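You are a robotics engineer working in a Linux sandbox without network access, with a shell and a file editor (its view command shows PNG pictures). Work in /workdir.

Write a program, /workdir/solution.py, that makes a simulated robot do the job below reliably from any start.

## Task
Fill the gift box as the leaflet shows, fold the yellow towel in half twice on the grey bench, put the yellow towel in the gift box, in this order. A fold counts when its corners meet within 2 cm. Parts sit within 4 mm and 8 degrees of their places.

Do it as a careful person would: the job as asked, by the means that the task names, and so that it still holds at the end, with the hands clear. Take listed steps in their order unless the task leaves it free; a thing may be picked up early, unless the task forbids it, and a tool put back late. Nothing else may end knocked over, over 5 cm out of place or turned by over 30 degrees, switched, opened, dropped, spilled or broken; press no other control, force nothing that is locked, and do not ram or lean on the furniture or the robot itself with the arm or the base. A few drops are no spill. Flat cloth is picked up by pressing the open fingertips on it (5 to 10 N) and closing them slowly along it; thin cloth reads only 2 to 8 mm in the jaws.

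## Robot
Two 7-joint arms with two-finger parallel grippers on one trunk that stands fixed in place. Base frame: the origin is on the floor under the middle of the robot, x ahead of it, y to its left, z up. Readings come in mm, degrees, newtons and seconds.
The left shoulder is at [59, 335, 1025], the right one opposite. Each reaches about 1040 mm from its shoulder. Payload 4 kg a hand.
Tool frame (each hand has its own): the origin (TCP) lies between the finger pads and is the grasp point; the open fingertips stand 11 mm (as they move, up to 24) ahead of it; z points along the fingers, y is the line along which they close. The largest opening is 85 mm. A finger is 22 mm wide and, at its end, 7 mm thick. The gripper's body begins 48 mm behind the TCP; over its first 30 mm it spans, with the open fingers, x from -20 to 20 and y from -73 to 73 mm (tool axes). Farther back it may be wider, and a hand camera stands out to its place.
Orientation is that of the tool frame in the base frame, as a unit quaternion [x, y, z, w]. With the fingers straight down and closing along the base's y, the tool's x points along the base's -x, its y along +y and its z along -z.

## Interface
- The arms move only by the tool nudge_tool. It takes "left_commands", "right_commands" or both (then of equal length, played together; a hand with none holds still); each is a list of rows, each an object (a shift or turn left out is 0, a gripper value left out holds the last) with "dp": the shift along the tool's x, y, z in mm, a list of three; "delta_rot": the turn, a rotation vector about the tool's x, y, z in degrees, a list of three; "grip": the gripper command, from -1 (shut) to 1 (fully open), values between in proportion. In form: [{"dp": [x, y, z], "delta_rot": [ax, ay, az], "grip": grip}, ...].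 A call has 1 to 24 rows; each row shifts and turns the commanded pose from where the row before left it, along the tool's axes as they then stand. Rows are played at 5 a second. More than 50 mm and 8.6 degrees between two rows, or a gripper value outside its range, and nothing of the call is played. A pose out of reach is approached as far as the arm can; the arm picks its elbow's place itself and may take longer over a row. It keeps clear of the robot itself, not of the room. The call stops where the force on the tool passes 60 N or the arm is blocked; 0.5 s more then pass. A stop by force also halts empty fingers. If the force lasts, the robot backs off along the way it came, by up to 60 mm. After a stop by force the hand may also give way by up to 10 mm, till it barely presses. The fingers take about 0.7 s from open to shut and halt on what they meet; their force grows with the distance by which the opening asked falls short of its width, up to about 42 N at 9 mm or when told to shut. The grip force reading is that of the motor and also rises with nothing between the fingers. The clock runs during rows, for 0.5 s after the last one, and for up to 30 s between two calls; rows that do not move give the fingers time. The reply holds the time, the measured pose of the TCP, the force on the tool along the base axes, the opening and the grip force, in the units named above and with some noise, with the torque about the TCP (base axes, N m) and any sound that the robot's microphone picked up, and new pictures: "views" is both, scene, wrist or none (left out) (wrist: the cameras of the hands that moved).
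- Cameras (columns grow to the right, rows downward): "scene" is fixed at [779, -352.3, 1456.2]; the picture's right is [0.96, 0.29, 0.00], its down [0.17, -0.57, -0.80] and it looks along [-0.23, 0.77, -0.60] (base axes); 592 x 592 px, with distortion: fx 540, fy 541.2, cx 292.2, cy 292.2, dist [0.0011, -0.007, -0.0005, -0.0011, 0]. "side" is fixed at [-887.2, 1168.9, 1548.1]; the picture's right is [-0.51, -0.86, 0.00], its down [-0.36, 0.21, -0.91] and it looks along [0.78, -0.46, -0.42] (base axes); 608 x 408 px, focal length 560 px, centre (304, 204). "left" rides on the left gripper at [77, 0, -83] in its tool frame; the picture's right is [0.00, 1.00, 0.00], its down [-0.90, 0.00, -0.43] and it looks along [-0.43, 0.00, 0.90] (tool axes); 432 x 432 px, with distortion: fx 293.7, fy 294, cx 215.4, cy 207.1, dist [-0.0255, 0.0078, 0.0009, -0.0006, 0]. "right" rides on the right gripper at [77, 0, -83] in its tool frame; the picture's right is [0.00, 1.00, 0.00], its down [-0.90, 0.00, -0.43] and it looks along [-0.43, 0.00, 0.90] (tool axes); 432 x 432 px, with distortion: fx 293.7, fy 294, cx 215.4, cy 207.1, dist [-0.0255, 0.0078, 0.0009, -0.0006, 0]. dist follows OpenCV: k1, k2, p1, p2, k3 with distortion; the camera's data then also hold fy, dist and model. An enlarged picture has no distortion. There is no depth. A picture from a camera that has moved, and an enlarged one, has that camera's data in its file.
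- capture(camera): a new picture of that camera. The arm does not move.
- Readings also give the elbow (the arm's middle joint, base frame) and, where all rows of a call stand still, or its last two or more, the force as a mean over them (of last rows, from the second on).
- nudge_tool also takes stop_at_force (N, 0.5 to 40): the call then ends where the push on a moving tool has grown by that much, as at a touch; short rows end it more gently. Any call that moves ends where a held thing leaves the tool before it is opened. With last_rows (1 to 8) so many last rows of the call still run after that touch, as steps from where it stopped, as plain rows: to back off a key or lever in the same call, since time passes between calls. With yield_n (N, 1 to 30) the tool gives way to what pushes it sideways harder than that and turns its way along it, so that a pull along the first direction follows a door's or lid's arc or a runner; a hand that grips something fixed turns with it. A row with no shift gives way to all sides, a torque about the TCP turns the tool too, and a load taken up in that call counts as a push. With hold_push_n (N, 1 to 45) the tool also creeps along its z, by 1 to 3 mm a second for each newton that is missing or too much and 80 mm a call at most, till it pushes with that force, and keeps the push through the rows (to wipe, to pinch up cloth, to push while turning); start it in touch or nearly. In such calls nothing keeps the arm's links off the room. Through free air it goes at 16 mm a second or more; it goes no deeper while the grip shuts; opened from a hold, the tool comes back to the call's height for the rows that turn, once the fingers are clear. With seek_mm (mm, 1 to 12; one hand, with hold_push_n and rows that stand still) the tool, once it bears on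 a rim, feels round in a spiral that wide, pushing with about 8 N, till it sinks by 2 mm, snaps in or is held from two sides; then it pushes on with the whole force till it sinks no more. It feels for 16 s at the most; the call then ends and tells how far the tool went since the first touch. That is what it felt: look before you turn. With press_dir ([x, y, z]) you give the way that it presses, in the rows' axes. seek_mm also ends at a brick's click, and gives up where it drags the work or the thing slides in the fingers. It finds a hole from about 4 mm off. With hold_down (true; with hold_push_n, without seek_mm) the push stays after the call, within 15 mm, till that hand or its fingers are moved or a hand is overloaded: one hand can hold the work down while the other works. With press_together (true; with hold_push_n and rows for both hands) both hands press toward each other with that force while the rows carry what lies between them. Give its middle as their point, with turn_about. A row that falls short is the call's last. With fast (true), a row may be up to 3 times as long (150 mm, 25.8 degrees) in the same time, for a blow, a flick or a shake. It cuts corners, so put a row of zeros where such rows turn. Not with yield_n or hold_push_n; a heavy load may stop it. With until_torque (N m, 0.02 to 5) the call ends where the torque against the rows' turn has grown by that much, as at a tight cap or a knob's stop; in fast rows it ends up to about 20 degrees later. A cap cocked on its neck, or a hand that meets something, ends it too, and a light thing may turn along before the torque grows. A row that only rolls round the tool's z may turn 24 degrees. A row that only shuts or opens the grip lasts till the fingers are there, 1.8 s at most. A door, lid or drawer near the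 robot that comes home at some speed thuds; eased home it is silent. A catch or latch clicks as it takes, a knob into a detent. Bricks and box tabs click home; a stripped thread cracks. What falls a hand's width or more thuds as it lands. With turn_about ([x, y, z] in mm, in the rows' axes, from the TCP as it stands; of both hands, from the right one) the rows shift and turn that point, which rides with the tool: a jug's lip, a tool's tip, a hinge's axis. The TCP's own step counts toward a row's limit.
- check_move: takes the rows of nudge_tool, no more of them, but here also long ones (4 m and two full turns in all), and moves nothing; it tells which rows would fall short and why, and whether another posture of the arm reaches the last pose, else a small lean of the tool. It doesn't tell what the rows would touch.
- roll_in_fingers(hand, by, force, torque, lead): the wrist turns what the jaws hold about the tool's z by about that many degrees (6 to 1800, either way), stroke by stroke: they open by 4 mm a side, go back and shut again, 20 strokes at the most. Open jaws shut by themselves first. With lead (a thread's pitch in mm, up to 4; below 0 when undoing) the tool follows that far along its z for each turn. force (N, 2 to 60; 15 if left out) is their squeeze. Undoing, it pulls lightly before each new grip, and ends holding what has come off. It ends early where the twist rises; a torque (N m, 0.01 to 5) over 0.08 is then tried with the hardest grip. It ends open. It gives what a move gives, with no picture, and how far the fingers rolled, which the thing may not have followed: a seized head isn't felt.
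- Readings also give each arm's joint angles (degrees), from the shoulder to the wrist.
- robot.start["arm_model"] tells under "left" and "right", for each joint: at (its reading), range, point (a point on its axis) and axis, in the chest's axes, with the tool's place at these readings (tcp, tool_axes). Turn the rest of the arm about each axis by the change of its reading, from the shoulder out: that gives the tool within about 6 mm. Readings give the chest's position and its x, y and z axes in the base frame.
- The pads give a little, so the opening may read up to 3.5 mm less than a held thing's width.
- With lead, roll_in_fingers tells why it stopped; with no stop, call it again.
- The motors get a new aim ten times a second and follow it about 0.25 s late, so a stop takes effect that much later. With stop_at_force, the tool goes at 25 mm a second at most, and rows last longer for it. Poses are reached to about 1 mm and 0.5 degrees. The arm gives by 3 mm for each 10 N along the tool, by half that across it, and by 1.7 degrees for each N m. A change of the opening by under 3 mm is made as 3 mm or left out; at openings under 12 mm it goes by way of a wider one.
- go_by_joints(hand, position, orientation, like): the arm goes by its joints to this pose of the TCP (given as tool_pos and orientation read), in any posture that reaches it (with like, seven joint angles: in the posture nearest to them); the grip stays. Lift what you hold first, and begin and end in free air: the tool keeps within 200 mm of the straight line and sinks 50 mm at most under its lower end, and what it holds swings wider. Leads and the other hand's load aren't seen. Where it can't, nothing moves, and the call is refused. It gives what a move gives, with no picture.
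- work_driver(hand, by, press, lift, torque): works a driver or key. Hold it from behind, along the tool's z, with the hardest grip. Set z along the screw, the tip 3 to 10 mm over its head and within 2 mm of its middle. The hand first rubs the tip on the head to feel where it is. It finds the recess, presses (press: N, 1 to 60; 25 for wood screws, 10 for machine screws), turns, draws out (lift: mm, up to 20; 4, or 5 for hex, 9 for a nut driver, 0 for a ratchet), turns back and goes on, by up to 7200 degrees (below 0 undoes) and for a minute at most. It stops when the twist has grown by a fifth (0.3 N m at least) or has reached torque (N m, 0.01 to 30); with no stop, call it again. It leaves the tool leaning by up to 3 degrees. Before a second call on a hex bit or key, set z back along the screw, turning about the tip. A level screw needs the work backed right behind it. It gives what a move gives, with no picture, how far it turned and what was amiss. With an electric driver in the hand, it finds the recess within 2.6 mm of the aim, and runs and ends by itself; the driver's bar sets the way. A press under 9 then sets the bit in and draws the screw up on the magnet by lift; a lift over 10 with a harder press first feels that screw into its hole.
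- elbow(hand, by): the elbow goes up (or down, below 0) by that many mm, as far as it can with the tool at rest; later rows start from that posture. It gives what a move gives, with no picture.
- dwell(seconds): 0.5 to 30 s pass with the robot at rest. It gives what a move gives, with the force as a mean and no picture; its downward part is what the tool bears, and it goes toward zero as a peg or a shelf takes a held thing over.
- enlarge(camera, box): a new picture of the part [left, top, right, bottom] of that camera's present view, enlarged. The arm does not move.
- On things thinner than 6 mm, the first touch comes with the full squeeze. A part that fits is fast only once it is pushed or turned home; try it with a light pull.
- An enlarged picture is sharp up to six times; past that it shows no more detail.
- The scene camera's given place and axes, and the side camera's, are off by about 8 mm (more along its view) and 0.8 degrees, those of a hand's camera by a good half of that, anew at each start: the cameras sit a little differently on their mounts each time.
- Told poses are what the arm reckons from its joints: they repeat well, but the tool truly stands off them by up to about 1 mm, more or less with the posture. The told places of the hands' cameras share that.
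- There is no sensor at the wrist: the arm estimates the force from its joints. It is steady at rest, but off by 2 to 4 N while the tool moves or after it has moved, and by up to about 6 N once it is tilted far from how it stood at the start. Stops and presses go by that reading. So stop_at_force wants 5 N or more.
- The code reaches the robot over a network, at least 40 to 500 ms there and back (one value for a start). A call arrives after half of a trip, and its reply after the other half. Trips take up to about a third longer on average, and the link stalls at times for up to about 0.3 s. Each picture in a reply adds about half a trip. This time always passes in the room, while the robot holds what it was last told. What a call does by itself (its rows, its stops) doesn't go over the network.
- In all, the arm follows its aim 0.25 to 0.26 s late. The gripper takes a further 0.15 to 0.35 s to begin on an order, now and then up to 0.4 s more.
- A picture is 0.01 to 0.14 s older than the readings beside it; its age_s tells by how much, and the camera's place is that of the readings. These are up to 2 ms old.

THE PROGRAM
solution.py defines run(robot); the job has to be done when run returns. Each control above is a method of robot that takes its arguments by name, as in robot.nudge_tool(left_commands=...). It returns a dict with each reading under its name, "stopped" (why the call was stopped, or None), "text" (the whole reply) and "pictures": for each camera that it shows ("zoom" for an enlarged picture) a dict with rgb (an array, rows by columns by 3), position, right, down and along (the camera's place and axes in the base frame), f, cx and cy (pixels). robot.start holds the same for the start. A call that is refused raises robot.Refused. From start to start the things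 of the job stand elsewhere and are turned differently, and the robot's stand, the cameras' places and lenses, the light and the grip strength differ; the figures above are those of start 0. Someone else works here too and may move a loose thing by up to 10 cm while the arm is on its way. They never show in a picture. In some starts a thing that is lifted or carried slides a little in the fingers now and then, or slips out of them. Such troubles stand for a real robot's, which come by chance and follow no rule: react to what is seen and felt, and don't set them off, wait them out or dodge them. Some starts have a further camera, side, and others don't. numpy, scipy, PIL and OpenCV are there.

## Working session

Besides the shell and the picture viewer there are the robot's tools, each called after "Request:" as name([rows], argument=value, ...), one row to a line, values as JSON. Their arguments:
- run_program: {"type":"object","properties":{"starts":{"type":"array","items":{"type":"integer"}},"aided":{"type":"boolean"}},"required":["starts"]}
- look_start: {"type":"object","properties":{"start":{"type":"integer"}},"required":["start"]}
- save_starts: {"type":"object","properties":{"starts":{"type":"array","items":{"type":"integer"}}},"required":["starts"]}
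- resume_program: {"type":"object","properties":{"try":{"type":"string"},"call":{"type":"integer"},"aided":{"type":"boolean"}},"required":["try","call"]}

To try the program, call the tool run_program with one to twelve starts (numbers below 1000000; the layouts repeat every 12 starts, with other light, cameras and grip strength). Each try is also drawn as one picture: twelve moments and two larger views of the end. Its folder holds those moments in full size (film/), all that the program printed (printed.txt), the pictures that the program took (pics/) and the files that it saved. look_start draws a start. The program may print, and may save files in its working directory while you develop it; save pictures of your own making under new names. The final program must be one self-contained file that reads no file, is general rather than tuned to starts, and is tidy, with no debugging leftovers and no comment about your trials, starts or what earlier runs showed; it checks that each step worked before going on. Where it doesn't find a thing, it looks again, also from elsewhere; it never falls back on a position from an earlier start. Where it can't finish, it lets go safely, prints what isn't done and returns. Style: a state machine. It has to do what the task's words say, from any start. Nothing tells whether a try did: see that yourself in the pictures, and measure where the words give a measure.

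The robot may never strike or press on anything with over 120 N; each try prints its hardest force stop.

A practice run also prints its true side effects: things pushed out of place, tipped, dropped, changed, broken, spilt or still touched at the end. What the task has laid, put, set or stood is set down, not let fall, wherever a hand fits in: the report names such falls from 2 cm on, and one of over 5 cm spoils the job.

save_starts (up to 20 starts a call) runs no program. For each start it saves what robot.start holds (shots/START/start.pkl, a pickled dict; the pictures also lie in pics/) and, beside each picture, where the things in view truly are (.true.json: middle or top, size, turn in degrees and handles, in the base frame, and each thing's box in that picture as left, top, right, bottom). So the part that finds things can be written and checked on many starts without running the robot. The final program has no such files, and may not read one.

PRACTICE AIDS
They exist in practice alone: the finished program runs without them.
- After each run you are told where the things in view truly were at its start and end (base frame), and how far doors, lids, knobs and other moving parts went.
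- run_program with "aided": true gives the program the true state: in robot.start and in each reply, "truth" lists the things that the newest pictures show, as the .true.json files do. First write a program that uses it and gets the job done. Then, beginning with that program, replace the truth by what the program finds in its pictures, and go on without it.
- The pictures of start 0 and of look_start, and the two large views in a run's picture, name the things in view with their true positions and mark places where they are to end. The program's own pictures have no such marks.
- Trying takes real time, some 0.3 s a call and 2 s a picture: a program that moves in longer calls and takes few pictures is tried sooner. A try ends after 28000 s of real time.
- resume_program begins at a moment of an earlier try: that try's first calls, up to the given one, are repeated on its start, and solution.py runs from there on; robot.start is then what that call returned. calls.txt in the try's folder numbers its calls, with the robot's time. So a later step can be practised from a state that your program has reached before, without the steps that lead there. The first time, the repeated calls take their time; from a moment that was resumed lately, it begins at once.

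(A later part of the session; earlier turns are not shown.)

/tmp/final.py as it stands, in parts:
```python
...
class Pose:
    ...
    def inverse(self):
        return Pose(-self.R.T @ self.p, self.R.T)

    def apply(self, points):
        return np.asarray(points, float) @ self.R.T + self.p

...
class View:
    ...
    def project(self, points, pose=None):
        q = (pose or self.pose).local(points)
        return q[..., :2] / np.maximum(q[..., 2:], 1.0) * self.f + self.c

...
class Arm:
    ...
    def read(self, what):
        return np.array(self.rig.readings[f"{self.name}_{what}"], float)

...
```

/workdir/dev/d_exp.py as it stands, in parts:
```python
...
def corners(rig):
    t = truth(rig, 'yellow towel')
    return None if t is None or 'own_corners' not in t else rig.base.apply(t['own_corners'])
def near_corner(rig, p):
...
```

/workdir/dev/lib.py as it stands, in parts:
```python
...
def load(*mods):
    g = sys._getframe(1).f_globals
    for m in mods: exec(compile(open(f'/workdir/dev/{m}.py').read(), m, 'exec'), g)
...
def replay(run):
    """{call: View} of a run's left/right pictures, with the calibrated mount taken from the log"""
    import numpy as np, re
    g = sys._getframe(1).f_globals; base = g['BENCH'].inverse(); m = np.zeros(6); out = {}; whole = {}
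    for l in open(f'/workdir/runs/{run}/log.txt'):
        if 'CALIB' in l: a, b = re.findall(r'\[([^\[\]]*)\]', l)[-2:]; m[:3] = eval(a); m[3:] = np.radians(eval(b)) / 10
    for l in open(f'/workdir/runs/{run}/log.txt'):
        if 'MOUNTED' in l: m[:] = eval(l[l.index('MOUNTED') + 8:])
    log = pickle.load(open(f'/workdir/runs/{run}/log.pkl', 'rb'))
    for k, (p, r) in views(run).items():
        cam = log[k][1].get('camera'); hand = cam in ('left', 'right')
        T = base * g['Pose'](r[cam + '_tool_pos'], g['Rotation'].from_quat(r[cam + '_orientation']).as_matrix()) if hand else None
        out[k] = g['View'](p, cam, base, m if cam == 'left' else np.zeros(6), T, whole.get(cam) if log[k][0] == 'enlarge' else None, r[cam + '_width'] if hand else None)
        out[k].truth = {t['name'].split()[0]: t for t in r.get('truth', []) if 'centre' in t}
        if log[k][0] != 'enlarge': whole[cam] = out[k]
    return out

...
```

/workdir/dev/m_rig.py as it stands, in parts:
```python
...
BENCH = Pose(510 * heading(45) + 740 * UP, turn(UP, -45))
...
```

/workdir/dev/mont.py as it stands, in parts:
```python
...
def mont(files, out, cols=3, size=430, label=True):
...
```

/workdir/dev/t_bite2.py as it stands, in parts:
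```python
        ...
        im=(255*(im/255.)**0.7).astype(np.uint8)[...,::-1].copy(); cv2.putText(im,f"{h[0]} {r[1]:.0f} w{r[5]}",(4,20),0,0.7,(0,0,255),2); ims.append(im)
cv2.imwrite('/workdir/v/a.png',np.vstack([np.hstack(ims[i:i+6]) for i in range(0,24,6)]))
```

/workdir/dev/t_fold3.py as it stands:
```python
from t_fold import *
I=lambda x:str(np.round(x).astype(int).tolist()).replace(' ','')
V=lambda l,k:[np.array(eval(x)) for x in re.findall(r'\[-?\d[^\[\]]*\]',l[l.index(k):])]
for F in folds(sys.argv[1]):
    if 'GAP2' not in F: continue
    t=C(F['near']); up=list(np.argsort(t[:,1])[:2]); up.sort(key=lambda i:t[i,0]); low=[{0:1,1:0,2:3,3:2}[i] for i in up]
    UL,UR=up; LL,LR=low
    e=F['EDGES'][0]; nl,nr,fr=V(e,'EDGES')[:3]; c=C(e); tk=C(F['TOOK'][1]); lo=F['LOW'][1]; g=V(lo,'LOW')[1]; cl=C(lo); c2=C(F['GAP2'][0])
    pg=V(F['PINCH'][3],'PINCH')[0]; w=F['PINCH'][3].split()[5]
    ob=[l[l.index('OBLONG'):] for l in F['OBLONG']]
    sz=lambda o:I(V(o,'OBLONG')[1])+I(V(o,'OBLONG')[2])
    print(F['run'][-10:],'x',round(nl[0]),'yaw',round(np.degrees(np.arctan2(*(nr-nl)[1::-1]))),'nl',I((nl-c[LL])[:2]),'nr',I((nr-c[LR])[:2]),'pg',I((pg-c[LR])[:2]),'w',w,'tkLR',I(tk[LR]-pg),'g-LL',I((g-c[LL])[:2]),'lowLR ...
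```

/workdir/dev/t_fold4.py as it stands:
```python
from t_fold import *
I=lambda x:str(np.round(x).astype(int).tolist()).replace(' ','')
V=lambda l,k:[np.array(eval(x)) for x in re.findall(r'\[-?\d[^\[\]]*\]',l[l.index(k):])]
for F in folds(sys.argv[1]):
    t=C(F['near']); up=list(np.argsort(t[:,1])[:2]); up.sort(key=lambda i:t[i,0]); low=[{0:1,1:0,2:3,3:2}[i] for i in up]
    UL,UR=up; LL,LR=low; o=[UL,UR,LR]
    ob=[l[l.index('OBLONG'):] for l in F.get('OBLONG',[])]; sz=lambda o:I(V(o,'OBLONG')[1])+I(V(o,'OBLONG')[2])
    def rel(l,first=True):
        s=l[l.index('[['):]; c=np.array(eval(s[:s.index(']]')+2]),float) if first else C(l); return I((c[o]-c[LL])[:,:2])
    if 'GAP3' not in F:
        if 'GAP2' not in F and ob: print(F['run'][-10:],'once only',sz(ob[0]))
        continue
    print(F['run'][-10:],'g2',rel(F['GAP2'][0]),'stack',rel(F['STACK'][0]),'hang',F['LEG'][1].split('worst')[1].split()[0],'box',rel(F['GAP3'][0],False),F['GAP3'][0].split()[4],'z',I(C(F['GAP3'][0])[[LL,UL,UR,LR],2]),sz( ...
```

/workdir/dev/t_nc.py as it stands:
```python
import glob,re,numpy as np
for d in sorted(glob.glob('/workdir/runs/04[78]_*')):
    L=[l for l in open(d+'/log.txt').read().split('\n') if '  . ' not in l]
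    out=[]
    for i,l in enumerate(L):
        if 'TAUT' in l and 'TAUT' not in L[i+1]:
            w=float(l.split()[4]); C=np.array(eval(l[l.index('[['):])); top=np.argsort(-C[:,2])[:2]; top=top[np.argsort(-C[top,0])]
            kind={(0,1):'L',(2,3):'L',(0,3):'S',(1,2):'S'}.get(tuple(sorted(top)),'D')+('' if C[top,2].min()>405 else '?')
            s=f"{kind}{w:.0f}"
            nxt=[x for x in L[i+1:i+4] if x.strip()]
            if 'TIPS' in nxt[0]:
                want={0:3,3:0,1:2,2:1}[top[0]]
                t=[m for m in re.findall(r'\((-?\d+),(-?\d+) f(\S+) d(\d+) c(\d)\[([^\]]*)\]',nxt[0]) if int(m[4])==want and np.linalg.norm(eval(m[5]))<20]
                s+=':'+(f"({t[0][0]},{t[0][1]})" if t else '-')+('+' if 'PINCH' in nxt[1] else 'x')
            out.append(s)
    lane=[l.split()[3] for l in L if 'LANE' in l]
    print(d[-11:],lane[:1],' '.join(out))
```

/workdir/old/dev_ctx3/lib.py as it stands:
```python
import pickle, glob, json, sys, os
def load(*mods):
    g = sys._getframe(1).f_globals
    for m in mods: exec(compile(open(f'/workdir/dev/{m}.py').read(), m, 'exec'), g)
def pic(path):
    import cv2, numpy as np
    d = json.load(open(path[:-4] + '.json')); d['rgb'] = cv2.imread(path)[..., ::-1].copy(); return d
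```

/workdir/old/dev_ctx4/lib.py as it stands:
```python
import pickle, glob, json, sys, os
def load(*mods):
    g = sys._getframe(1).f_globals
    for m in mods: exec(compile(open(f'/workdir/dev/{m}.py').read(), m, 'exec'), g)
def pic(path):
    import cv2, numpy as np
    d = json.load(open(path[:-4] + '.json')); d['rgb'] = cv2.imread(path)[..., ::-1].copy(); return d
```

Request:
run_program(starts=[110,111,113,115,116,119,108,109,112,114,117,118], aided=true)

```text
start 110: the program ran to its end; ended at 803 s after 487 calls; force stops 0; side effects: none; picture: runs/049_start110/film.png
truly, at the start (base frame, mm): gift box middle [726.0, 254.0, 758.0], turned 129.0 degrees; orange souvenir cup middle [340.0, 811.0, 780.0], turned -152.0 degrees; green sticker roll middle [185.0, 694.0, 772.0], turned 125.0 degrees; purple pin box middle [248.0, 555.0, 769.0], turned 113.0 degrees; pink bead box middle [271.0, 752.0, 779.0], turned -45.0 degrees; red face paint stick middle [354.0, 644.0, 749.0], turned 43.0 degrees; blue face paint stick middle [132.0, 625.0, 775.0], turned -73.0 degrees; black face paint stick middle [427.0, 757.0, 775.0], turned -8.0 degrees; teal face paint stick middle [285.0, 607.0, 775.0], turned 165.0 degrees; yellow towel middle [484.0, 528.0, 771.0], its own corners [[417.0, 439.0, 744.0], [492.0, 521.0, 742.0], [531.0, 625.0, 753.0], [457.0, 489.0, 812.0]], 17% lying open; grey bench top [877.0, 396.0, 740.0], turned -45.0 degrees; gift box top [695.0, 292.0, 744.0], turned 129.0 degrees; keepsake board middle [272.0, 704.0, 751.0], turned -45.0 degrees
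truly, at the end (base frame, mm): gift box middle [726.0, 253.0, 758.0], turned 130.0 degrees; orange souvenir cup middle [878.0, 227.0, 785.0], turned 146.0 degrees; green sticker roll middle [826.0, 183.0, 777.0], turned 124.0 degrees; purple pin box middle [772.0, 139.0, 779.0], turned 130.0 degrees; pink bead box middle [721.0, 98.0, 784.0], turned -51.0 degrees; red face paint stick middle [843.0, 269.0, 789.0], turned 35.0 degrees; blue face paint stick middle [792.0, 226.0, 789.0], turned 32.0 degrees; black face paint stick middle [740.0, 184.0, 789.0], turned -77.0 degrees; teal face paint stick middle [689.0, 141.0, 789.0], turned 89.0 degrees; yellow towel middle [690.0, 292.0, 756.0], its own corners [[583.0, 273.0, 771.0], [567.0, 279.0, 760.0], [569.0, 280.0, 750.0], [571.0, 267.0, 747.0]], 26% lying open; grey bench top [877.0, 396.0, 740.0], turned -45.0 degrees; gift box top [695.0, 291.0, 744.0], turned 130.0 degrees
Setback in take: the souvenir cup is not where it was.
Setback in put_in: the blue face paint stick slipped from the fingers.
Setback in take: the black face paint stick slipped from the fingers.
Done: the parts are in their places, and the towel lies folded twice in the box.

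start 111: the program ran to its end; ended at 654 s after 426 calls; force stops 0; side effects: none; picture: runs/049_start111/film.png
truly, at the start (base frame, mm): gift box middle [767.0, 231.0, 758.0], turned 21.0 degrees; orange souvenir cup middle [382.0, 762.0, 780.0], turned 92.0 degrees; green sticker roll middle [293.0, 640.0, 772.0], turned 46.0 degrees; purple pin box middle [236.0, 613.0, 774.0], turned -42.0 degrees; pink bead box middle [419.0, 670.0, 779.0], turned -33.0 degrees; red face paint stick middle [259.0, 506.0, 775.0], turned -33.0 degrees; blue face paint stick middle [201.0, 679.0, 775.0], turned 160.0 degrees; black face paint stick middle [353.0, 682.0, 784.0], turned 58.0 degrees; teal face paint stick middle [209.0, 550.0, 775.0], turned -56.0 degrees; yellow towel middle [539.0, 490.0, 762.0], its own corners [[467.0, 407.0, 743.0], [553.0, 472.0, 743.0], [599.0, 587.0, 743.0], [392.0, 437.0, 743.0]], 29% lying open; grey bench top [912.0, 361.0, 740.0], turned -45.0 degrees; gift box top [813.0, 248.0, 744.0], turned 21.0 degrees; keepsake board middle [330.0, 666.0, 751.0], turned -42.0 degrees
truly, at the end (base frame, mm): gift box middle [767.0, 231.0, 758.0], turned 21.0 degrees; orange souvenir cup middle [692.0, 96.0, 785.0], turned 8.0 degrees; green sticker roll middle [670.0, 159.0, 777.0], turned -8.0 degrees; purple pin box middle [644.0, 223.0, 779.0], turned -160.0 degrees; pink bead box middle [621.0, 285.0, 784.0], turned -160.0 degrees; red face paint stick middle [745.0, 116.0, 789.0], turned 147.0 degrees; blue face paint stick middle [720.0, 177.0, 789.0], turned 84.0 degrees; black face paint stick middle [697.0, 240.0, 789.0], turned 0.0 degrees; teal face paint stick middle [674.0, 303.0, 789.0],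 turned -109.0 degrees; yellow towel middle [820.0, 255.0, 757.0], its own corners [[847.0, 366.0, 759.0], [832.0, 369.0, 769.0], [834.0, 377.0, 747.0], [851.0, 367.0, 751.0]], 27% lying open; grey bench top [912.0, 361.0, 740.0], turned -45.0 degrees; gift box top [813.0, 248.0, 744.0], turned 21.0 degrees
Done: the parts are in their places, and the towel lies folded twice in the box.

start 113: the program ran to its end; ended at 983 s after 627 calls; force stops 0; side effects: none; picture: runs/049_start113/film.png
truly, at the start (base frame, mm): gift box middle [774.0, 241.0, 758.0], turned 144.0 degrees; orange souvenir cup middle [335.0, 862.0, 760.0], turned 52.0 degrees; green sticker roll middle [252.0, 726.0, 772.0], turned -12.0 degrees; purple pin box middle [291.0, 532.0, 765.0], turned 38.0 degrees; pink bead box middle [393.0, 779.0, 779.0], turned 42.0 degrees; red face paint stick middle [262.0, 569.0, 784.0], turned 147.0 degrees; blue face paint stick middle [204.0, 655.0, 784.0], turned -140.0 degrees; black face paint stick middle [310.0, 677.0, 784.0], turned -172.0 degrees; teal face paint stick middle [282.0, 649.0, 784.0], turned 12.0 degrees; yellow towel middle [596.0, 437.0, 770.0], its own corners [[531.0, 349.0, 744.0], [603.0, 428.0, 742.0], [640.0, 538.0, 753.0], [564.0, 382.0, 802.0]], 17% lying open; grey bench top [912.0, 361.0, 740.0], turned -45.0 degrees; gift box top [735.0, 270.0, 744.0], turned 144.0 degrees; keepsake board middle [320.0, 703.0, 751.0], turned -49.0 degrees
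truly, at the end (base frame, mm): gift box middle [774.0, 241.0, 758.0], turned 144.0 degrees; orange souvenir cup middle [927.0, 252.0, 785.0], turned 27.0 degrees; green sticker roll middle [888.0, 198.0, 777.0], turned 32.0 degrees; purple pin box middle [846.0, 142.0, 779.0], turned 144.0 degrees; pink bead box middle [807.0, 90.0, 784.0], turned -37.0 degrees; red face paint stick middle [883.0, 285.0, 789.0], turned 178.0 degrees; blue face paint stick middle [843.0, 231.0, 789.0], turned -82.0 degrees; black face paint stick middle [804.0, 178.0, 789.0], turned 33.0 degrees; teal face paint stick middle [764.0, 124.0, 789.0], turned 110.0 degrees; yellow towel middle [728.0, 270.0, 757.0], its own corners [[619.0, 229.0, 747.0], [615.0, 234.0, 752.0], [614.0, 231.0, 759.0], [625.0, 224.0, 771.0]], 26% lying open; grey bench top [912.0, 361.0, 740.0], turned -45.0 degrees; gift box top [735.0, 271.0, 744.0], turned 144.0 degrees
Setback in put_in: the teal face paint stick slipped from the fingers.
Setback in put_in: the left arm finds no way to the place.
Setback in aim_again: the left arm finds no way to the place.
Setback in put_down: the left arm finds no way to the place.
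Setback in take_ends: the fingers did not get hold of the towel.
Done: the parts are in their places, and the towel lies folded twice in the box.

start 115: the program ran to its end; ended at 1089 s after 601 calls; force stops 0; side effects: rally towel is still touched; picture: runs/049_start115/film.png
truly, at the start (base frame, mm): gift box middle [801.0, 200.0, 758.0], turned 21.0 degrees; orange souvenir cup middle [403.0, 741.0, 780.0], turned 19.0 degrees; green sticker roll middle [260.0, 683.0, 772.0], turned 124.0 degrees; purple pin box middle [241.0, 570.0, 774.0], turned 32.0 degrees; pink bead box middle [266.0, 771.0, 762.0], turned -60.0 degrees; red face paint stick middle [342.0, 694.0, 784.0], turned 150.0 degrees; blue face paint stick middle [366.0, 618.0, 784.0], turned 99.0 degrees; black face paint stick middle [458.0, 719.0, 784.0], turned 56.0 degrees; teal face paint stick middle [319.0, 797.0, 775.0], turned 48.0 degrees; yellow towel middle [573.0, 432.0, 770.0], its own corners [[514.0, 338.0, 743.0], [583.0, 424.0, 742.0], [613.0, 537.0, 754.0], [545.0, 387.0, 810.0]], 17% lying open; grey bench top [912.0, 361.0, 740.0], turned -45.0 degrees; gift box top [846.0, 217.0, 744.0], turned 21.0 degrees; keepsake board middle [326.0, 662.0, 751.0], turned -41.0 degrees
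truly, at the end (base frame, mm): gift box middle [801.0, 200.0, 758.0], turned 21.0 degrees; orange souvenir cup middle [728.0, 64.0, 785.0], turned -152.0 degrees; green sticker roll middle [704.0, 127.0, 777.0], turned 64.0 degrees; purple pin box middle [678.0, 191.0, 779.0], turned 21.0 degrees; pink bead box middle [654.0, 252.0, 784.0], turned 21.0 degrees; red face paint stick middle [780.0, 84.0, 789.0], turned 71.0 degrees; blue face paint stick middle [755.0, 147.0, 789.0], turned 167.0 degrees; black face paint stick middle [730.0, 209.0, 789.0], turned 7.0 degrees; teal face paint stick middle [706.0, 272.0, 789.0], turned -29.0 degrees; yellow towel middle [510.0, 465.0, 749.0], its own corners [[478.0, 263.0, 743.0], [585.0, 354.0, 788.0], [436.0, 537.0, 773.0], [302.0, 479.0, 743.0]], 64% lying open; grey bench top [912.0, 361.0, 740.0], turned -45.0 degrees; gift box top [846.0, 217.0, 744.0], turned 21.0 degrees; keepsake board middle [326.0, 662.0, 751.0], turned -41.0 degrees; leaflet middle [811.0, 645.0, 873.0], turned -44.0 degrees
Setback in take_ends: a move was cut short (stopped in row 9 (left hand): the held thing left the tool; the commanded pose is now the measured one).
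Setback in take_ends: the towel is not in view.
time up

start 116: the program ran to its end; ended at 1102 s after 759 calls; force stops 0; side effects: none; picture: runs/049_start116/film.png
truly, at the start (base frame, mm): gift box middle [751.0, 259.0, 758.0], turned -46.0 degrees; orange souvenir cup middle [234.0, 788.0, 780.0], turned 53.0 degrees; green sticker roll middle [223.0, 612.0, 767.0], turned -132.0 degrees; purple pin box middle [62.0, 738.0, 755.0], turned 28.0 degrees; pink bead box middle [412.0, 775.0, 750.0], turned -128.0 degrees; red face paint stick middle [292.0, 803.0, 784.0], turned -46.0 degrees; blue face paint stick middle [151.0, 659.0, 784.0], turned -165.0 degrees; black face paint stick middle [273.0, 844.0, 784.0], turned 166.0 degrees; teal face paint stick middle [164.0, 761.0, 784.0], turned 3.0 degrees; yellow towel middle [505.0, 584.0, 770.0], its own corners [[443.0, 493.0, 743.0], [511.0, 575.0, 742.0], [542.0, 687.0, 759.0], [481.0, 528.0, 803.0]], 17% lying open; grey bench top [841.0, 431.0, 740.0], turned -45.0 degrees; gift box top [785.0, 223.0, 744.0], turned -46.0 degrees; keepsake board middle [232.0, 744.0, 751.0], turned -45.0 degrees
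truly, at the end (base frame, mm): gift box middle [751.0, 260.0, 758.0], turned -46.0 degrees; orange souvenir cup middle [597.0, 274.0, 785.0], turned -21.0 degrees; green sticker roll middle [648.0, 322.0, 777.0], turned -118.0 degrees; purple pin box middle [697.0, 370.0, 779.0], turned -46.0 degrees; pink bead box middle [744.0, 415.0, 784.0], turned -46.0 degrees; red face paint stick middle [636.0, 235.0, 789.0], turned -114.0 degrees; blue face paint stick middle [684.0, 280.0, 789.0], turned 122.0 degrees; black face paint stick middle [733.0, 328.0, 789.0], turned 144.0 degrees; teal face paint stick middle [781.0, 375.0, 789.0], turned 164.0 degrees; yellow towel middle [782.0, 224.0, 757.0], its own corners [[658.0, 206.0, 759.0], [677.0, 205.0, 770.0], [669.0, 211.0, 747.0], [659.0, 207.0, 751.0]], 26% lying open; grey bench top [841.0, 431.0, 740.0], turned -45.0 degrees; gift box top [785.0, 224.0, 744.0], turned -46.0 degrees
Setback in put_in: the bead box does not go into its pocket.
Setback in put_in: the box is not where it was.
Setback in take_ends: the fingers did not get hold of the towel.
Done: the parts are in their places, and the towel lies folded twice in the box.

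start 119: the program ran to its end; ended at 686 s after 404 calls; force stops 0; side effects: none; picture: runs/049_start119/film.png
truly, at the start (base frame, mm): gift box middle [779.0, 220.0, 758.0], turned -64.0 degrees; orange souvenir cup middle [392.0, 849.0, 760.0], turned -36.0 degrees; green sticker roll middle [289.0, 659.0, 772.0], turned 95.0 degrees; purple pin box middle [184.0, 628.0, 774.0], turned 23.0 degrees; pink bead box middle [306.0, 739.0, 779.0], turned 66.0 degrees; red face paint stick middle [282.0, 524.0, 775.0], turned 168.0 degrees; blue face paint stick middle [227.0, 738.0, 749.0], turned -135.0 degrees; black face paint stick middle [339.0, 587.0, 775.0], turned 5.0 degrees; teal face paint stick middle [198.0, 572.0, 775.0], turned -67.0 degrees; yellow towel middle [626.0, 504.0, 764.0], its own corners [[586.0, 402.0, 743.0], [643.0, 500.0, 743.0], [635.0, 616.0, 743.0], [537.0, 401.0, 743.0]], 26% lying open; grey bench top [912.0, 361.0, 740.0], turned -45.0 degrees; gift box top [801.0, 176.0, 744.0], turned -64.0 degrees; keepsake board middle [308.0, 668.0, 751.0], turned -45.0 degrees
truly, at the end (base frame, mm): gift box middle [779.0, 219.0, 758.0], turned -65.0 degrees; orange souvenir cup middle [639.0, 282.0, 785.0], turned 149.0 degrees; green sticker roll middle [701.0, 311.0, 777.0], turned -14.0 degrees; purple pin box middle [763.0, 341.0, 779.0], turned 115.0 degrees; pink bead box middle [822.0, 368.0, 784.0], turned -64.0 degrees; red face paint stick middle [663.0, 233.0, 789.0], turned 119.0 degrees; blue face paint stick middle [723.0, 262.0, 789.0], turned -165.0 degrees; black face paint stick middle [784.0, 290.0, 789.0], turned -160.0 degrees; teal face paint stick middle [844.0, 318.0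, 789.0], turned 7.0 degrees; yellow towel middle [795.0, 173.0, 758.0], its own corners [[677.0, 200.0, 759.0], [677.0, 185.0, 770.0], [681.0, 188.0, 747.0], [682.0, 200.0, 751.0]], 27% lying open; grey bench top [912.0, 361.0, 740.0], turned -45.0 degrees; gift box top [801.0, 175.0, 744.0], turned -65.0 degrees
Done: the parts are in their places, and the towel lies folded twice in the box.

start 108: the program ran to its end; ended at 909 s after 529 calls; force stops 0; side effects: none; picture: runs/049_start108/film.png
truly, at the start (base frame, mm): gift box middle [738.0, 257.0, 758.0], turned 33.0 degrees; orange souvenir cup middle [350.0, 728.0, 780.0], turned -128.0 degrees; green sticker roll middle [271.0, 662.0, 772.0], turned -164.0 degrees; purple pin box middle [140.0, 599.0, 755.0], turned -57.0 degrees; pink bead box middle [412.0, 661.0, 770.0], turned -128.0 degrees; red face paint stick middle [474.0, 711.0, 749.0], turned 45.0 degrees; blue face paint stick middle [225.0, 592.0, 784.0], turned 169.0 degrees; black face paint stick middle [307.0, 552.0, 775.0], turned -155.0 degrees; teal face paint stick middle [289.0, 747.0, 784.0], turned -62.0 degrees; yellow towel middle [533.0, 498.0, 769.0], its own corners [[469.0, 410.0, 744.0], [542.0, 488.0, 742.0], [575.0, 604.0, 756.0], [504.0, 439.0, 800.0]], 16% lying open; grey bench top [912.0, 361.0, 740.0], turned -45.0 degrees; gift box top [779.0, 284.0, 744.0], turned 33.0 degrees; keepsake board middle [308.0, 689.0, 751.0], turned -45.0 degrees
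truly, at the end (base frame, mm): gift box middle [738.0, 257.0, 758.0], turned 33.0 degrees; orange souvenir cup middle [695.0, 110.0, 785.0], turned 171.0 degrees; green sticker roll middle [658.0, 167.0, 777.0], turned 162.0 degrees; purple pin box middle [621.0, 224.0, 779.0], turned -147.0 degrees; pink bead box middle [584.0, 279.0, 784.0], turned -146.0 degrees; red face paint stick middle [741.0, 139.0, 789.0], turned -37.0 degrees; blue face paint stick middle [705.0, 195.0, 789.0], turned 91.0 degrees; black face paint stick middle [669.0, 252.0, 789.0], turned 157.0 degrees; teal face paint stick middle [631.0, 308.0, 789.0], turned -125.0 degrees; yellow towel middle [782.0, 291.0, 758.0], its own corners [[774.0, 414.0, 747.0], [794.0, 407.0, 759.0], [773.0, 403.0, 761.0], [767.0, 401.0, 767.0]], 27% lying open; grey bench top [912.0, 361.0, 740.0], turned -45.0 degrees; gift box top [779.0, 284.0, 744.0], turned 33.0 degrees
Done: the parts are in their places, and the towel lies folded twice in the box.

start 109: the program ran to its end; ended at 938 s after 550 calls; force stops 0; side effects: none; picture: runs/049_start109/film.png
truly, at the start (base frame, mm): gift box middle [783.0, 183.0, 758.0], turned -46.0 degrees; orange souvenir cup middle [462.0, 789.0, 760.0], turned -38.0 degrees; green sticker roll middle [330.0, 659.0, 772.0], turned 119.0 degrees; purple pin box middle [298.0, 603.0, 774.0], turned 140.0 degrees; pink bead box middle [378.0, 694.0, 779.0], turned -62.0 degrees; red face paint stick middle [367.0, 776.0, 775.0], turned -134.0 degrees; blue face paint stick middle [188.0, 590.0, 775.0], turned 135.0 degrees; black face paint stick middle [373.0, 600.0, 784.0], turned -135.0 degrees; teal face paint stick middle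 [290.0, 468.0, 775.0], turned -145.0 degrees; yellow towel middle [572.0, 416.0, 771.0], its own corners [[503.0, 330.0, 743.0], [582.0, 407.0, 743.0], [622.0, 511.0, 753.0], [535.0, 372.0, 808.0]], 17% lying open; grey bench top [948.0, 325.0, 740.0], turned -45.0 degrees; gift box top [817.0, 148.0, 744.0], turned -46.0 degrees; keepsake board middle [343.0, 633.0, 751.0], turned -45.0 degrees; leaflet middle [766.0, 615.0, 873.0], turned -48.0 degrees
truly, at the end (base frame, mm): gift box middle [784.0, 183.0, 758.0], turned -46.0 degrees; orange souvenir cup middle [631.0, 198.0, 785.0], turned 60.0 degrees; green sticker roll middle [680.0, 245.0, 777.0], turned 25.0 degrees; purple pin box middle [729.0, 293.0, 779.0], turned 133.0 degrees; pink bead box middle [775.0, 338.0, 784.0], turned -46.0 degrees; red face paint stick middle [669.0, 158.0, 789.0], turned 159.0 degrees; blue face paint stick middle [717.0, 204.0, 789.0], turned 53.0 degrees; black face paint stick middle [765.0, 251.0, 789.0], turned -73.0 degrees; teal face paint stick middle [814.0, 298.0, 789.0], turned -23.0 degrees; yellow towel middle [819.0, 142.0, 757.0], its own corners [[703.0, 116.0, 747.0], [700.0, 119.0, 755.0], [698.0, 128.0, 759.0], [707.0, 117.0, 768.0]], 26% lying open; grey bench top [948.0, 325.0, 740.0], turned -45.0 degrees; gift box top [818.0, 148.0, 744.0], turned -46.0 degrees
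truly, parts that move: teal mailer left inner wall turns from 90 (shut) to 0 (open) degrees: 0 at the start, 0 to 0 on the way, 0 at the end
Setback in take_ends: a move was cut short (stopped in row 4 (left hand): the held thing left the tool; the commanded pose is now the measured one).
Setback in take_ends: the fingers did not get hold of the towel.
Setback in spread: the fingers did not get hold of the towel.
Setback in spread: a move was cut short (stopped in row 8 (left hand): the held thing left the tool; the commanded pose is now the measured one).
Setback in take_ends: the towel is not in view.
Done: the parts are in their places, and the towel lies folded twice in the box.

start 112: the program ran to its end; ended at 639 s after 409 calls; force stops 0; side effects: none; picture: runs/049_start112/film.png
truly, at the start (base frame, mm): gift box middle [690.0, 309.0, 758.0], turned 63.0 degrees; orange souvenir cup middle [318.0, 799.0, 780.0], turned -45.0 degrees; green sticker roll middle [223.0, 704.0, 772.0], turned -45.0 degrees; purple pin box middle [136.0, 590.0, 760.0], turned 75.0 degrees; pink bead box middle [247.0, 764.0, 779.0], turned -54.0 degrees; red face paint stick middle [335.0, 738.0, 784.0], turned 172.0 degrees; blue face paint stick middle [193.0, 564.0, 775.0], turned -151.0 degrees; black face paint stick middle [321.0, 867.0, 775.0], turned 73.0 degrees; teal face paint stick middle [276.0, 564.0, 749.0], turned -138.0 degrees; yellow towel middle [493.0, 473.0, 771.0], its own corners [[428.0, 383.0, 743.0], [502.0, 464.0, 743.0], [536.0, 571.0, 750.0], [463.0, 427.0, 811.0]], 17% lying open; grey bench top [877.0, 396.0, 740.0], turned -45.0 degrees; gift box top [712.0, 352.0, 744.0], turned 63.0 degrees; keepsake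 board middle [272.0, 704.0, 751.0], turned -45.0 degrees
truly, at the end (base frame, mm): gift box middle [690.0, 309.0, 758.0], turned 63.0 degrees; orange souvenir cup middle [727.0, 159.0, 785.0], turned -118.0 degrees; green sticker roll middle [666.0, 189.0, 777.0], turned -70.0 degrees; purple pin box middle [605.0, 221.0, 779.0], turned 64.0 degrees; pink bead box middle [546.0, 249.0, 784.0], turned -116.0 degrees; red face paint stick middle [752.0, 208.0, 789.0], turned 2.0 degrees; blue face paint stick middle [691.0, 238.0, 789.0], turned 143.0 degrees; black face paint stick middle [632.0, 269.0, 789.0], turned 4.0 degrees; teal face paint stick middle [571.0, 299.0, 789.0], turned -135.0 degrees; yellow towel middle [714.0, 361.0, 756.0], its own corners [[646.0, 453.0, 768.0], [655.0, 466.0, 763.0], [658.0, 466.0, 750.0], [641.0, 459.0, 747.0]], 27% lying open; grey bench top [877.0, 396.0, 740.0], turned -45.0 degrees; gift box top [712.0, 352.0, 744.0], turned 63.0 degrees
Done: the parts are in their places, and the towel lies folded twice in the box.

start 114: the program ran to its end; ended at 1980 s after 1530 calls; force stops 0; side effects: none; picture: runs/049_start114/film.png
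truly, at the start (base frame, mm): gift box middle [789.0, 216.0, 758.0], turned -25.0 degrees; orange souvenir cup middle [339.0, 776.0, 780.0], turned -46.0 degrees; green sticker roll middle [250.0, 517.0, 769.0], turned -98.0 degrees; purple pin box middle [160.0, 648.0, 769.0], turned 123.0 degrees; pink bead box middle [252.0, 732.0, 770.0], turned -144.0 degrees; red face paint stick middle [354.0, 596.0, 775.0], turned -43.0 degrees; blue face paint stick middle [387.0, 803.0, 775.0], turned 23.0 degrees; black face paint stick middle [206.0, 610.0, 784.0], turned 1.0 degrees; teal face paint stick middle [270.0, 652.0, 784.0], turned 172.0 degrees; yellow towel middle [574.0, 469.0, 771.0], its own corners [[502.0, 385.0, 743.0], [583.0, 461.0, 742.0], [628.0, 563.0, 753.0], [544.0, 427.0, 815.0]], 17% lying open; grey bench top [912.0, 361.0, 740.0], turned -45.0 degrees; gift box top [833.0, 195.0, 744.0], turned -25.0 degrees; keepsake board middle [308.0, 668.0, 751.0], turned -45.0 degrees
truly, at the end (base frame, mm): gift box middle [789.0, 216.0, 758.0], turned -25.0 degrees; orange souvenir cup middle [641.0, 175.0, 785.0], turned -111.0 degrees; green sticker roll middle [668.0, 237.0, 777.0], turned -38.0 degrees; purple pin box middle [699.0, 299.0, 779.0], turned -25.0 degrees; pink bead box middle [726.0, 358.0, 784.0], turned 155.0 degrees; red face paint stick middle [691.0, 151.0, 789.0], turned -90.0 degrees; blue face paint stick middle [719.0, 212.0, 789.0], turned -44.0 degrees; black face paint stick middle [206.0, 610.0, 784.0], turned 1.0 degrees; teal face paint stick middle [775.0, 334.0, 789.0], turned -2.0 degrees; yellow towel middle [574.0, 469.0, 771.0], its own corners [[502.0, 385.0, 743.0], [583.0, 461.0, 742.0], [628.0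, 563.0, 753.0], [544.0, 427.0, 815.0]], 17% lying open; grey bench top [912.0, 361.0, 740.0], turned -45.0 degrees; gift box top [833.0, 195.0, 744.0], turned -25.0 degrees; keepsake board middle [308.0, 668.0, 751.0], turned -45.0 degrees
Setback in take: the pin box is not where it was.
Setback in choose: the black face paint stick was not found.
Setback in look_again: the black face paint stick was not found.
Setback in look_again: the black face paint stick was not found.
Setback in look_again: the black face paint stick was not found.
Setback in look_again: the black face paint stick was not found.
Setback in look_again: the black face paint stick was not found.
Setback in look_again: the black face paint stick was not found.
Setback in look_again: the black face paint stick was not found.
time up

start 117: the program ran to its end; ended at 765 s after 473 calls; force stops 0; side effects: none; picture: runs/049_start117/film.png
truly, at the start (base frame, mm): gift box middle [772.0, 237.0, 758.0], turned 106.0 degrees; orange souvenir cup middle [342.0, 820.0, 760.0], turned 36.0 degrees; green sticker roll middle [325.0, 662.0, 772.0], turned -30.0 degrees; purple pin box middle [260.0, 511.0, 760.0], turned 68.0 degrees; pink bead box middle [186.0, 641.0, 750.0], turned 77.0 degrees; red face paint stick middle [322.0, 498.0, 775.0], turned -33.0 degrees; blue face paint stick middle [445.0, 617.0, 775.0], turned -22.0 degrees; black face paint stick middle [476.0, 648.0, 775.0], turned 98.0 degrees; teal face paint stick middle [441.0, 729.0, 784.0], turned 140.0 degrees; yellow towel middle [574.0, 446.0, 762.0], its own corners [[506.0, 364.0, 743.0], [589.0, 430.0, 743.0], [626.0, 549.0, 743.0], [438.0, 376.0, 743.0]], 28% lying open; grey bench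 top [948.0, 325.0, 740.0], turned -45.0 degrees; gift box top [758.0, 284.0, 744.0], turned 106.0 degrees; keepsake board middle [359.0, 660.0, 751.0], turned -45.0 degrees
truly, at the end (base frame, mm): gift box middle [771.0, 237.0, 758.0], turned 106.0 degrees; orange souvenir cup middle [899.0, 152.0, 785.0], turned 177.0 degrees; green sticker roll middle [834.0, 133.0, 777.0], turned -9.0 degrees; purple pin box middle [767.0, 115.0, 779.0], turned -74.0 degrees; pink bead box middle [704.0, 97.0, 784.0], turned -74.0 degrees; red face paint stick middle [884.0, 205.0, 789.0], turned -161.0 degrees; blue face paint stick middle [820.0, 186.0, 789.0], turned -70.0 degrees; black face paint stick middle [756.0, 168.0, 789.0], turned 161.0 degrees; teal face paint stick middle [690.0, 151.0, 789.0], turned 72.0 degrees; yellow towel middle [759.0, 284.0, 757.0], its own corners [[644.0, 326.0, 756.0], [644.0, 312.0, 770.0], [646.0, 309.0, 747.0], [650.0, 319.0, 752.0]], 27% lying open; grey bench top [948.0, 325.0, 740.0], turned -45.0 degrees; gift box top [758.0, 284.0, 744.0], turned 106.0 degrees
Setback in set_aside: the red face paint stick slipped from the fingers.
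Setback in take: the fingers did not close on the pin box as they should.
Done: the parts are in their places, and the towel lies folded twice in the box.

start 118: the program ran to its end; ended at 1097 s after 624 calls; force stops 0; side effects: rally towel is still touched; picture: runs/049_start118/film.png
truly, at the start (base frame, mm): gift box middle [808.0, 240.0, 758.0], turned 45.0 degrees; orange souvenir cup middle [256.0, 867.0, 760.0], turned 40.0 degrees; green sticker roll middle [230.0, 715.0, 772.0], turned -43.0 degrees; purple pin box middle [277.0, 582.0, 769.0], turned -12.0 degrees; pink bead box middle [276.0, 765.0, 779.0], turned -43.0 degrees; red face paint stick middle [233.0, 647.0, 784.0], turned 26.0 degrees; blue face paint stick middle [314.0, 684.0, 784.0], turned 42.0 degrees; black face paint stick middle [279.0, 480.0, 775.0], turned 17.0 degrees; teal face paint stick middle [139.0, 621.0, 775.0], turned 68.0 degrees; yellow towel middle [487.0, 526.0, 766.0], its own corners [[408.0, 451.0, 743.0], [499.0, 510.0, 743.0], [544.0, 625.0, 743.0], [431.0, 536.0, 803.0]], 23% lying open; grey bench top [877.0, 396.0, 740.0], turned -45.0 degrees; gift box top [843.0, 275.0, 744.0], turned 45.0 degrees; keepsake board middle [279.0, 717.0, 751.0], turned -43.0 degrees
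truly, at the end (base frame, mm): gift box middle [808.0, 239.0, 758.0], turned 45.0 degrees; orange souvenir cup middle [797.0, 86.0, 785.0], turned -133.0 degrees; green sticker roll middle [748.0, 133.0, 777.0], turned 114.0 degrees; purple pin box middle [699.0, 182.0, 779.0], turned -134.0 degrees; pink bead box middle [654.0, 228.0, 784.0], turned -135.0 degrees; red face paint stick middle [836.0, 125.0, 789.0], turned 78.0 degrees; blue face paint stick middle [788.0, 172.0, 789.0], turned -157.0 degrees; black face paint stick middle [741.0, 219.0, 789.0], turned -125.0 degrees; teal face paint stick middle [692.0, 266.0, 789.0], turned -8.0 degrees; yellow towel middle [454.0, 474.0, 751.0], its own corners [[341.0, 432.0, 757.0], [356.0, 421.0, 767.0], [343.0, 429.0, 743.0], [339.0, 439.0, 745.0]], 27% lying open; grey bench top [877.0, 396.0, 740.0], turned -45.0 degrees; gift box top [843.0, 274.0, 744.0], turned 45.0 degrees; keepsake board middle [279.0, 717.0, 751.0], turned -43.0 degrees; leaflet middle [753.0, 679.0, 873.0], turned -43.0 degrees
truly, parts that move: teal mailer front wall turns from 90 (shut) to 0 (open) degrees: 0 at the start, 0 to 0 on the way, 0 at the end; teal mailer right front ear turns from 90 (shut) to 0 (open) degrees: -0 at the start, -0 to -0 on the way, -0 at the end; teal mailer right inner wall turns from 90 (shut) to 0 (open) degrees: 0 at the start, 0 to 0 on the way, 0 at the end
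time up
```

```bash
cd /workdir/dev; for d in /workdir/runs/049_start*; do echo $(basename $d) $(grep ' real ' $d/log.txt) $(stat -c %y $d/log.txt | cut -c12-19) $(stat -c %w $d/log.txt | cut -c12-19); done; python3 t_fold.py '049*'; python3 t_fold4.py '049*'; python3 t_nc.py 049 2>&1 | tail -14
```

```text
049_start108 [529 909.0] real 2792.6 04:05:38 03:19:06
049_start109 [550 938.0] real 3075.8 04:09:29 03:18:13
049_start110 [484 803.2] real 1934.6 03:51:17 03:19:03
049_start111 [426 654.2] real 1782.7 03:47:56 03:18:13
049_start112 [409 638.9] real 1702.5 03:47:25 03:19:03
049_start113 [601 982.7] real 2610.8 04:02:36 03:19:05
049_start114 [1530 1980.0] real 3500.5 04:16:34 03:18:14
049_start115 [601 1089.0] real 3514.3 04:16:48 03:18:13
049_start116 [759 1101.7] real 3071.6 04:10:17 03:19:05
049_start117 [473 765.0] real 1935.3 03:50:26 03:18:11
049_start118 [624 1096.8] real 3502.2 04:17:27 03:19:05
049_start119 [404 685.8] real 1810.4 03:48:23 03:18:12
49_start108@466 hem0y[49,63] low-grasp L[-5,-1] R[12,1] grasp-lowerC L[-5,33] R[-32,26] gap1 L[-14,8] R[-15,3] g2 28 [[-14,7],[3,3],[13,4]] g3 28
49_start109@485 hem0y[32,51] low-grasp L[-11,-2] R[15,0] grasp-lowerC L[7,14] R[-24,24] gap1 L[-4,-2] R[-9,-4] g2 14 [[-3,-3],[-11,-4],[2,0]] g3 14
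49_start110@420 hem0y[51,37] low-grasp L[-13,0] R[6,-6] grasp-lowerC L[7,20] R[-20,16] gap1 L[-5,-3] R[-10,-10] g2 20 [[-6,-3],[-7,-8],[11,0]] g3 17
49_start111@362 hem0y[53,52] low-grasp L[-14,-2] R[14,0] grasp-lowerC L[0,34] R[-26,26] gap1 L[-11,4] R[-12,2] g2 13 [[-11,4],[-9,2],[2,0]] g3 20
49_start112@344 hem0y[53,49] low-grasp L[-14,-1] R[11,0] grasp-lowerC L[4,22] R[-22,18] gap1 L[-7,-3] R[-10,-5] g2 15 [[-7,-3],[-7,-9],[8,-7]] g3 18
49_start113@538 hem0y[45,49] low-grasp L[-13,-1] R[11,-2] grasp-lowerC L[6,24] R[-21,26] gap1 L[-6,-6] R[-9,-4] g2 14 [[-7,-4],[-6,-9],[7,-7]] g3 14
49_start115@435 hem0y[49,56] low-grasp L[-11,-1] R[13,0] grasp-lowerC L[4,30] R[-27,26] gap1 L[-7,5] R[-13,4] g2 18 [[-7,5],[-8,-6],[5,-8]]
49_start116@696 hem0y[58,51] low-grasp L[-7,-2] R[17,-4] grasp-lowerC L[7,26] R[-24,28] gap1 L[-1,-12] R[-13,-13] g2 22 [[-2,-13],[0,-18],[15,-2]] g3 19
49_start117@410 hem0y[44,45] low-grasp L[-11,0] R[14,-1] grasp-lowerC L[1,27] R[-26,24] gap1 L[-8,1] R[-12,-1] g2 19 [[-7,1],[-18,-4],[-3,-5]] g3 17
49_start118@584 hem0y[50,56] low-grasp L[-12,-1] R[12,0] grasp-lowerC L[2,30] R[-27,26] gap1 L[-9,4] R[-13,1] g2 25 [[-10,4],[-3,0],[16,3]]
49_start119@341 hem0y[45,52] low-grasp L[-13,-2] R[14,-1] grasp-lowerC L[2,29] R[-25,25] gap1 L[-8,2] R[-12,0] g2 14 [[-9,1],[-10,-4],[5,-4]] g3 16
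9_start108 g2 [[-14,7],[3,3],[13,4]] stack [[-15,13],[1,7],[11,5]] hang 31 box [[-13,17],[7,9],[13,7]] 28 z [3,15,17,23] [145,214][155,217]
9_start109 g2 [[-3,-3],[-11,-4],[2,0]] stack [[-7,-1],[-17,3],[0,13]] hang 39 box [[-4,0],[-12,5],[2,4]] 14 z [4,12,16,25] [144,211][147,215]
9_start110 g2 [[-6,-3],[-7,-8],[11,0]] stack [[-11,-4],[-13,-7],[3,9]] hang 43 box [[-11,6],[-12,4],[3,13]] 17 z [3,6,16,27] [146,213][149,218]
9_start111 g2 [[-11,4],[-9,2],[2,0]] stack [[-14,5],[-11,7],[1,7]] hang 37 box [[-13,15],[-9,14],[4,6]] 20 z [2,6,14,24] [148,216][153,219]
9_start112 g2 [[-7,-3],[-7,-9],[8,-7]] stack [[-10,-3],[-11,-5],[4,0]] hang 34 box [[-14,12],[-12,9],[3,7]] 18 z [3,6,19,24] [148,211][150,216]
9_start113 g2 [[-7,-4],[-6,-9],[7,-7]] stack [[-6,-5],[-8,-7],[11,5]] hang 37 box [[-6,2],[-5,-1],[8,0]] 14 z [3,8,15,27] [146,209][150,211]
9_start116 g2 [[-2,-13],[0,-18],[15,-2]] stack [[0,-14],[-4,-16],[13,10]] hang 33 box [[-4,-10],[-4,-12],[9,1]] 19 z [3,7,15,26] [141,211][144,215]
9_start117 g2 [[-7,1],[-18,-4],[-3,-5]] stack [[-11,2],[-21,-1],[-5,0]] hang 26 box [[-8,7],[-17,3],[-3,-1]] 17 z [3,8,12,26] [145,212][150,217]
9_start119 g2 [[-9,1],[-10,-4],[5,-4]] stack [[-10,2],[-13,-1],[2,7]] hang 23 box [[-11,7],[-13,2],[1,-4]] 16 z [3,7,15,26] [146,214][150,218]
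047_start72 ['-10.0'] D455:(12,83)+ S247
047_start73 ['77.5'] D454:(143,75)+ S233
047_start78 ['26.3'] D456:(108,82)+ S234
047_start80 ['-0.2'] D452:(-19,132)+ S212
047_start81 ['3.9'] D455:(60,42)+ S241
047_start82 ['66.9'] D452:(52,94)+ S238
048_start86 ['-10.0'] D452:(17,108)+ S231 D453:-x L416:-x D435:(74,42)+ S253
048_start87 ['-3.5'] D418:-x S452:-x D454:(73,92)x L?351:(195,156)x
048_start88 ['-62.4'] D452:(-33,116)+ S238 L246 D456:(2,41)+ S238
048_start89 ['20.4'] D456:(73,45)+ S243
048_start91 ['42.5'] D?455:(67,107)+ S222
048_start95 ['14.8'] D456:(101,65)x D441:(101,119)+ L308:-x D454:-x D370:(130,129)x D313:-x
```

```bash
cd /workdir/dev; python3 t_fold3.py '049*'; ./lg 049 'TROUBLE' 150 | head -50
```

```text
9_start108 x -138 yaw 10 nl [-16,-5] nr [1,-2] pg [-41,11] w 4.8 tkLR [4,-9,4] g-LL [26,14] lowLR [5,-9,3] UR [5,-9,10] LLmv [0,-2] out [-13,-12] [-23,-13] | 28 [289,210][295,213] [144,214][152,218]
9_start109 x -42 yaw 4 nl [-6,-2] nr [-1,-4] pg [-36,12] w 6.8 tkLR [4,-9,4] g-LL [33,11] lowLR [4,-9,2] UR [7,-12,23] LLmv [-6,-2] out [-37,-13] [-50,-17] | 14 [280,208][288,212] [146,209][150,214]
9_start110 x -167 yaw -4 nl [-11,-5] nr [-2,-11] pg [-37,10] w 8.5 tkLR [3,-1,1] g-LL [32,2] lowLR [2,-1,0] UR [8,-10,26] LLmv [-16,2] out [-37,0] [-55,-8] | 20 [282,210][290,216] [146,212][148,216]
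9_start111 x -150 yaw 3 nl [-13,1] nr [0,-1] pg [-36,15] w 7.6 tkLR [6,-10,0] g-LL [28,13] lowLR [4,-10,-2] UR [4,-11,16] LLmv [-6,-2] out [-32,-15] [-43,-13] | 13 [286,209][291,212] [144,214][148,217]
9_start112 x -208 yaw 0 nl [-11,-7] nr [0,-5] pg [-35,13] w 7.2 tkLR [5,-8,3] g-LL [30,3] lowLR [4,-8,1] UR [12,-10,23] LLmv [-26,0] out [-48,-10] [-63,-12] | 15 [283,209][290,213] [144,212][146,215]
9_start113 x -120 yaw 2 nl [-10,-7] nr [1,-5] pg [-34,15] w 7.0 tkLR [4,-10,3] g-LL [30,4] lowLR [3,-10,1] UR [5,-13,22] LLmv [-17,-2] out [-40,-13] [-53,-15] | 14 [283,208][289,214] [144,211][147,216]
9_start115 x -94 yaw 3 nl [-10,0] nr [-1,0] pg [-37,18] w 7.8 tkLR [8,-11,1] g-LL [30,12] lowLR [8,-10,-4] UR [3,-11,17] LLmv [-14,3] out [-39,-17] [-52,-15] | 18 [284,210][290,212] [146,216][149,221]
9_start116 x -156 yaw -2 nl [-10,-7] nr [-4,-12] pg [-38,9] w 6.7 tkLR [3,1,0] g-LL [31,0] lowLR [2,1,-1] UR [8,-18,20] LLmv [-15,4] out [-31,2] [-46,-14] | 22 [280,210][287,215] [142,208][145,217]
9_start117 x -141 yaw 2 nl [-12,-2] nr [-1,-4] pg [-34,13] w 7.9 tkLR [3,-10,-1] g-LL [28,9] lowLR [3,-9,-3] UR [4,-10,15] LLmv [-5,3] out [-36,-11] [-51,-10] | 19 [283,209][291,212] [146,214][152,218]
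9_start118 x -71 yaw 3 nl [-11,-3] nr [0,-1] pg [-34,16] w 6.8 tkLR [5,-9,5] g-LL [28,10] lowLR [4,-10,3] UR [4,-12,12] LLmv [-1,-5] out [-13,-12] [-32,-15] | 25 [284,208][294,211] [146,210][151,213]
9_start119 x -122 yaw 3 nl [-10,-2] nr [1,-2] pg [-35,13] w 6.8 tkLR [7,-11,-2] g-LL [32,11] lowLR [6,-9,-6] UR [4,-15,12] LLmv [-10,0] out [-37,-15] [-52,-15] | 14 [284,208][289,212] [146,212][150,216]
== runs/049_start108
== runs/049_start109
[283 381.4] TROUBLE take_ends a move was cut short (stopped in row 4 (left hand): the held thing left the tool; the commanded pose is now the measured
[296 406] TROUBLE take_ends the fingers did not get hold of the towel
[333 491.4] TROUBLE spread the fingers did not get hold of the towel
[373 578.4] TROUBLE spread a move was cut short (stopped in row 8 (left hand): the held thing left the tool; the commanded pose is now the measured on
[427 677] TROUBLE take_ends the towel is not in view
== runs/049_start110
[112 156.8] TROUBLE take the souvenir cup is not where it was
[212 318] TROUBLE put_in the blue face paint stick slipped from the fingers
[319 498.9] TROUBLE take the black face paint stick slipped from the fingers
== runs/049_start111
== runs/049_start112
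== runs/049_start113
[291 388.1] TROUBLE put_in the teal face paint stick slipped from the fingers
[344 472.3] TROUBLE put_in the left arm finds no way to the place
[346 476.5] TROUBLE aim_again the left arm finds no way to the place
[347 479.3] TROUBLE put_down the left arm finds no way to the place
[422 632.5] TROUBLE take_ends the fingers did not get hold of the towel
== runs/049_start114
[162 201.2] TROUBLE take the pin box is not where it was
[430 543.2] TROUBLE choose the black face paint stick was not found
[577 730.6] TROUBLE look_again the black face paint stick was not found
[727 926.7] TROUBLE look_again the black face paint stick was not found
[878 1125.2] TROUBLE look_again the black face paint stick was not found
[1027 1318.8] TROUBLE look_again the black face paint stick was not found
[1177 1511.8] TROUBLE look_again the black face paint stick was not found
[1330 1710.2] TROUBLE look_again the black face paint stick was not found
[1481 1910.4] TROUBLE look_again the black face paint stick was not found
== runs/049_start115
[300 428.6] TROUBLE take_ends a move was cut short (stopped in row 9 (left hand): the held thing left the tool; the commanded pose is now the measured
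[493 833.9] TROUBLE take_ends the towel is not in view
== runs/049_start116
[274 308.8] TROUBLE put_in the bead box does not go into its pocket
[525 594.9] TROUBLE put_in the box is not where it was
[557 645.1] TROUBLE take_ends the fingers did not get hold of the towel
== runs/049_start117
[168 245] TROUBLE set_aside the red face paint stick slipped from the fingers
[195 284.7] TROUBLE take the fingers did not close on the pin box as they should
== runs/049_start118
== runs/049_start119
```

```bash
cd /workdir/dev; cat > t_top.py <<'E'
from lib import *
import re
load('m_geo','m_kin','m_rig','d_exp','m_col','m_out','m_box','m_part','m_hand'); from mont import mont
ims=[]; base=BENCH.inverse()
for run in sys.argv[2:]:
    txt=open(f'/workdir/runs/{run}/log.txt').read(); V=replay(run); log=pickle.load(open(f'/workdir/runs/{run}/log.pkl','rb'))
    for m in re.finditer(r'\[(\d+) [\d.]+\] GAP2 worst (\d+)',txt):
        k=min(i for i in V if i>int(m[1])); v=V[k]
        t=[t for t in log[k][2]['truth'] if t['name']=='yellow towel'][0]; C=base.apply(t['own_corners'])
        c=v.project(C.mean(0)+[25,25,0]); s=6; r=36
        M=np.array([[s,0,s*(r-c[0])],[0,s,s*(r-c[1])]]); im=cv2.warpAffine(v.rgb[...,::-1].copy(),M,(2*r*s,2*r*s),flags=cv2.INTER_CUBIC)
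        for p in v.project(C): cv2.circle(im,tuple(((p-c+r)*s).astype(int).tolist()),3,(0,0,255),-1)
        cv2.putText(im,f'{run[-3:]}:{k} g{m[2]}',(3,20),0,.7,(255,0,0),2); ims.append(im)
mont(ims,'/workdir/v/a.png',int(sys.argv[1]),432)
E
python3 t_top.py 4 049_start108 049_start118 049_start116 049_start110 049_start111 049_start109 049_start117 049_start119 049_start112 049_start113 049_start115
```

```text
(no output)
```

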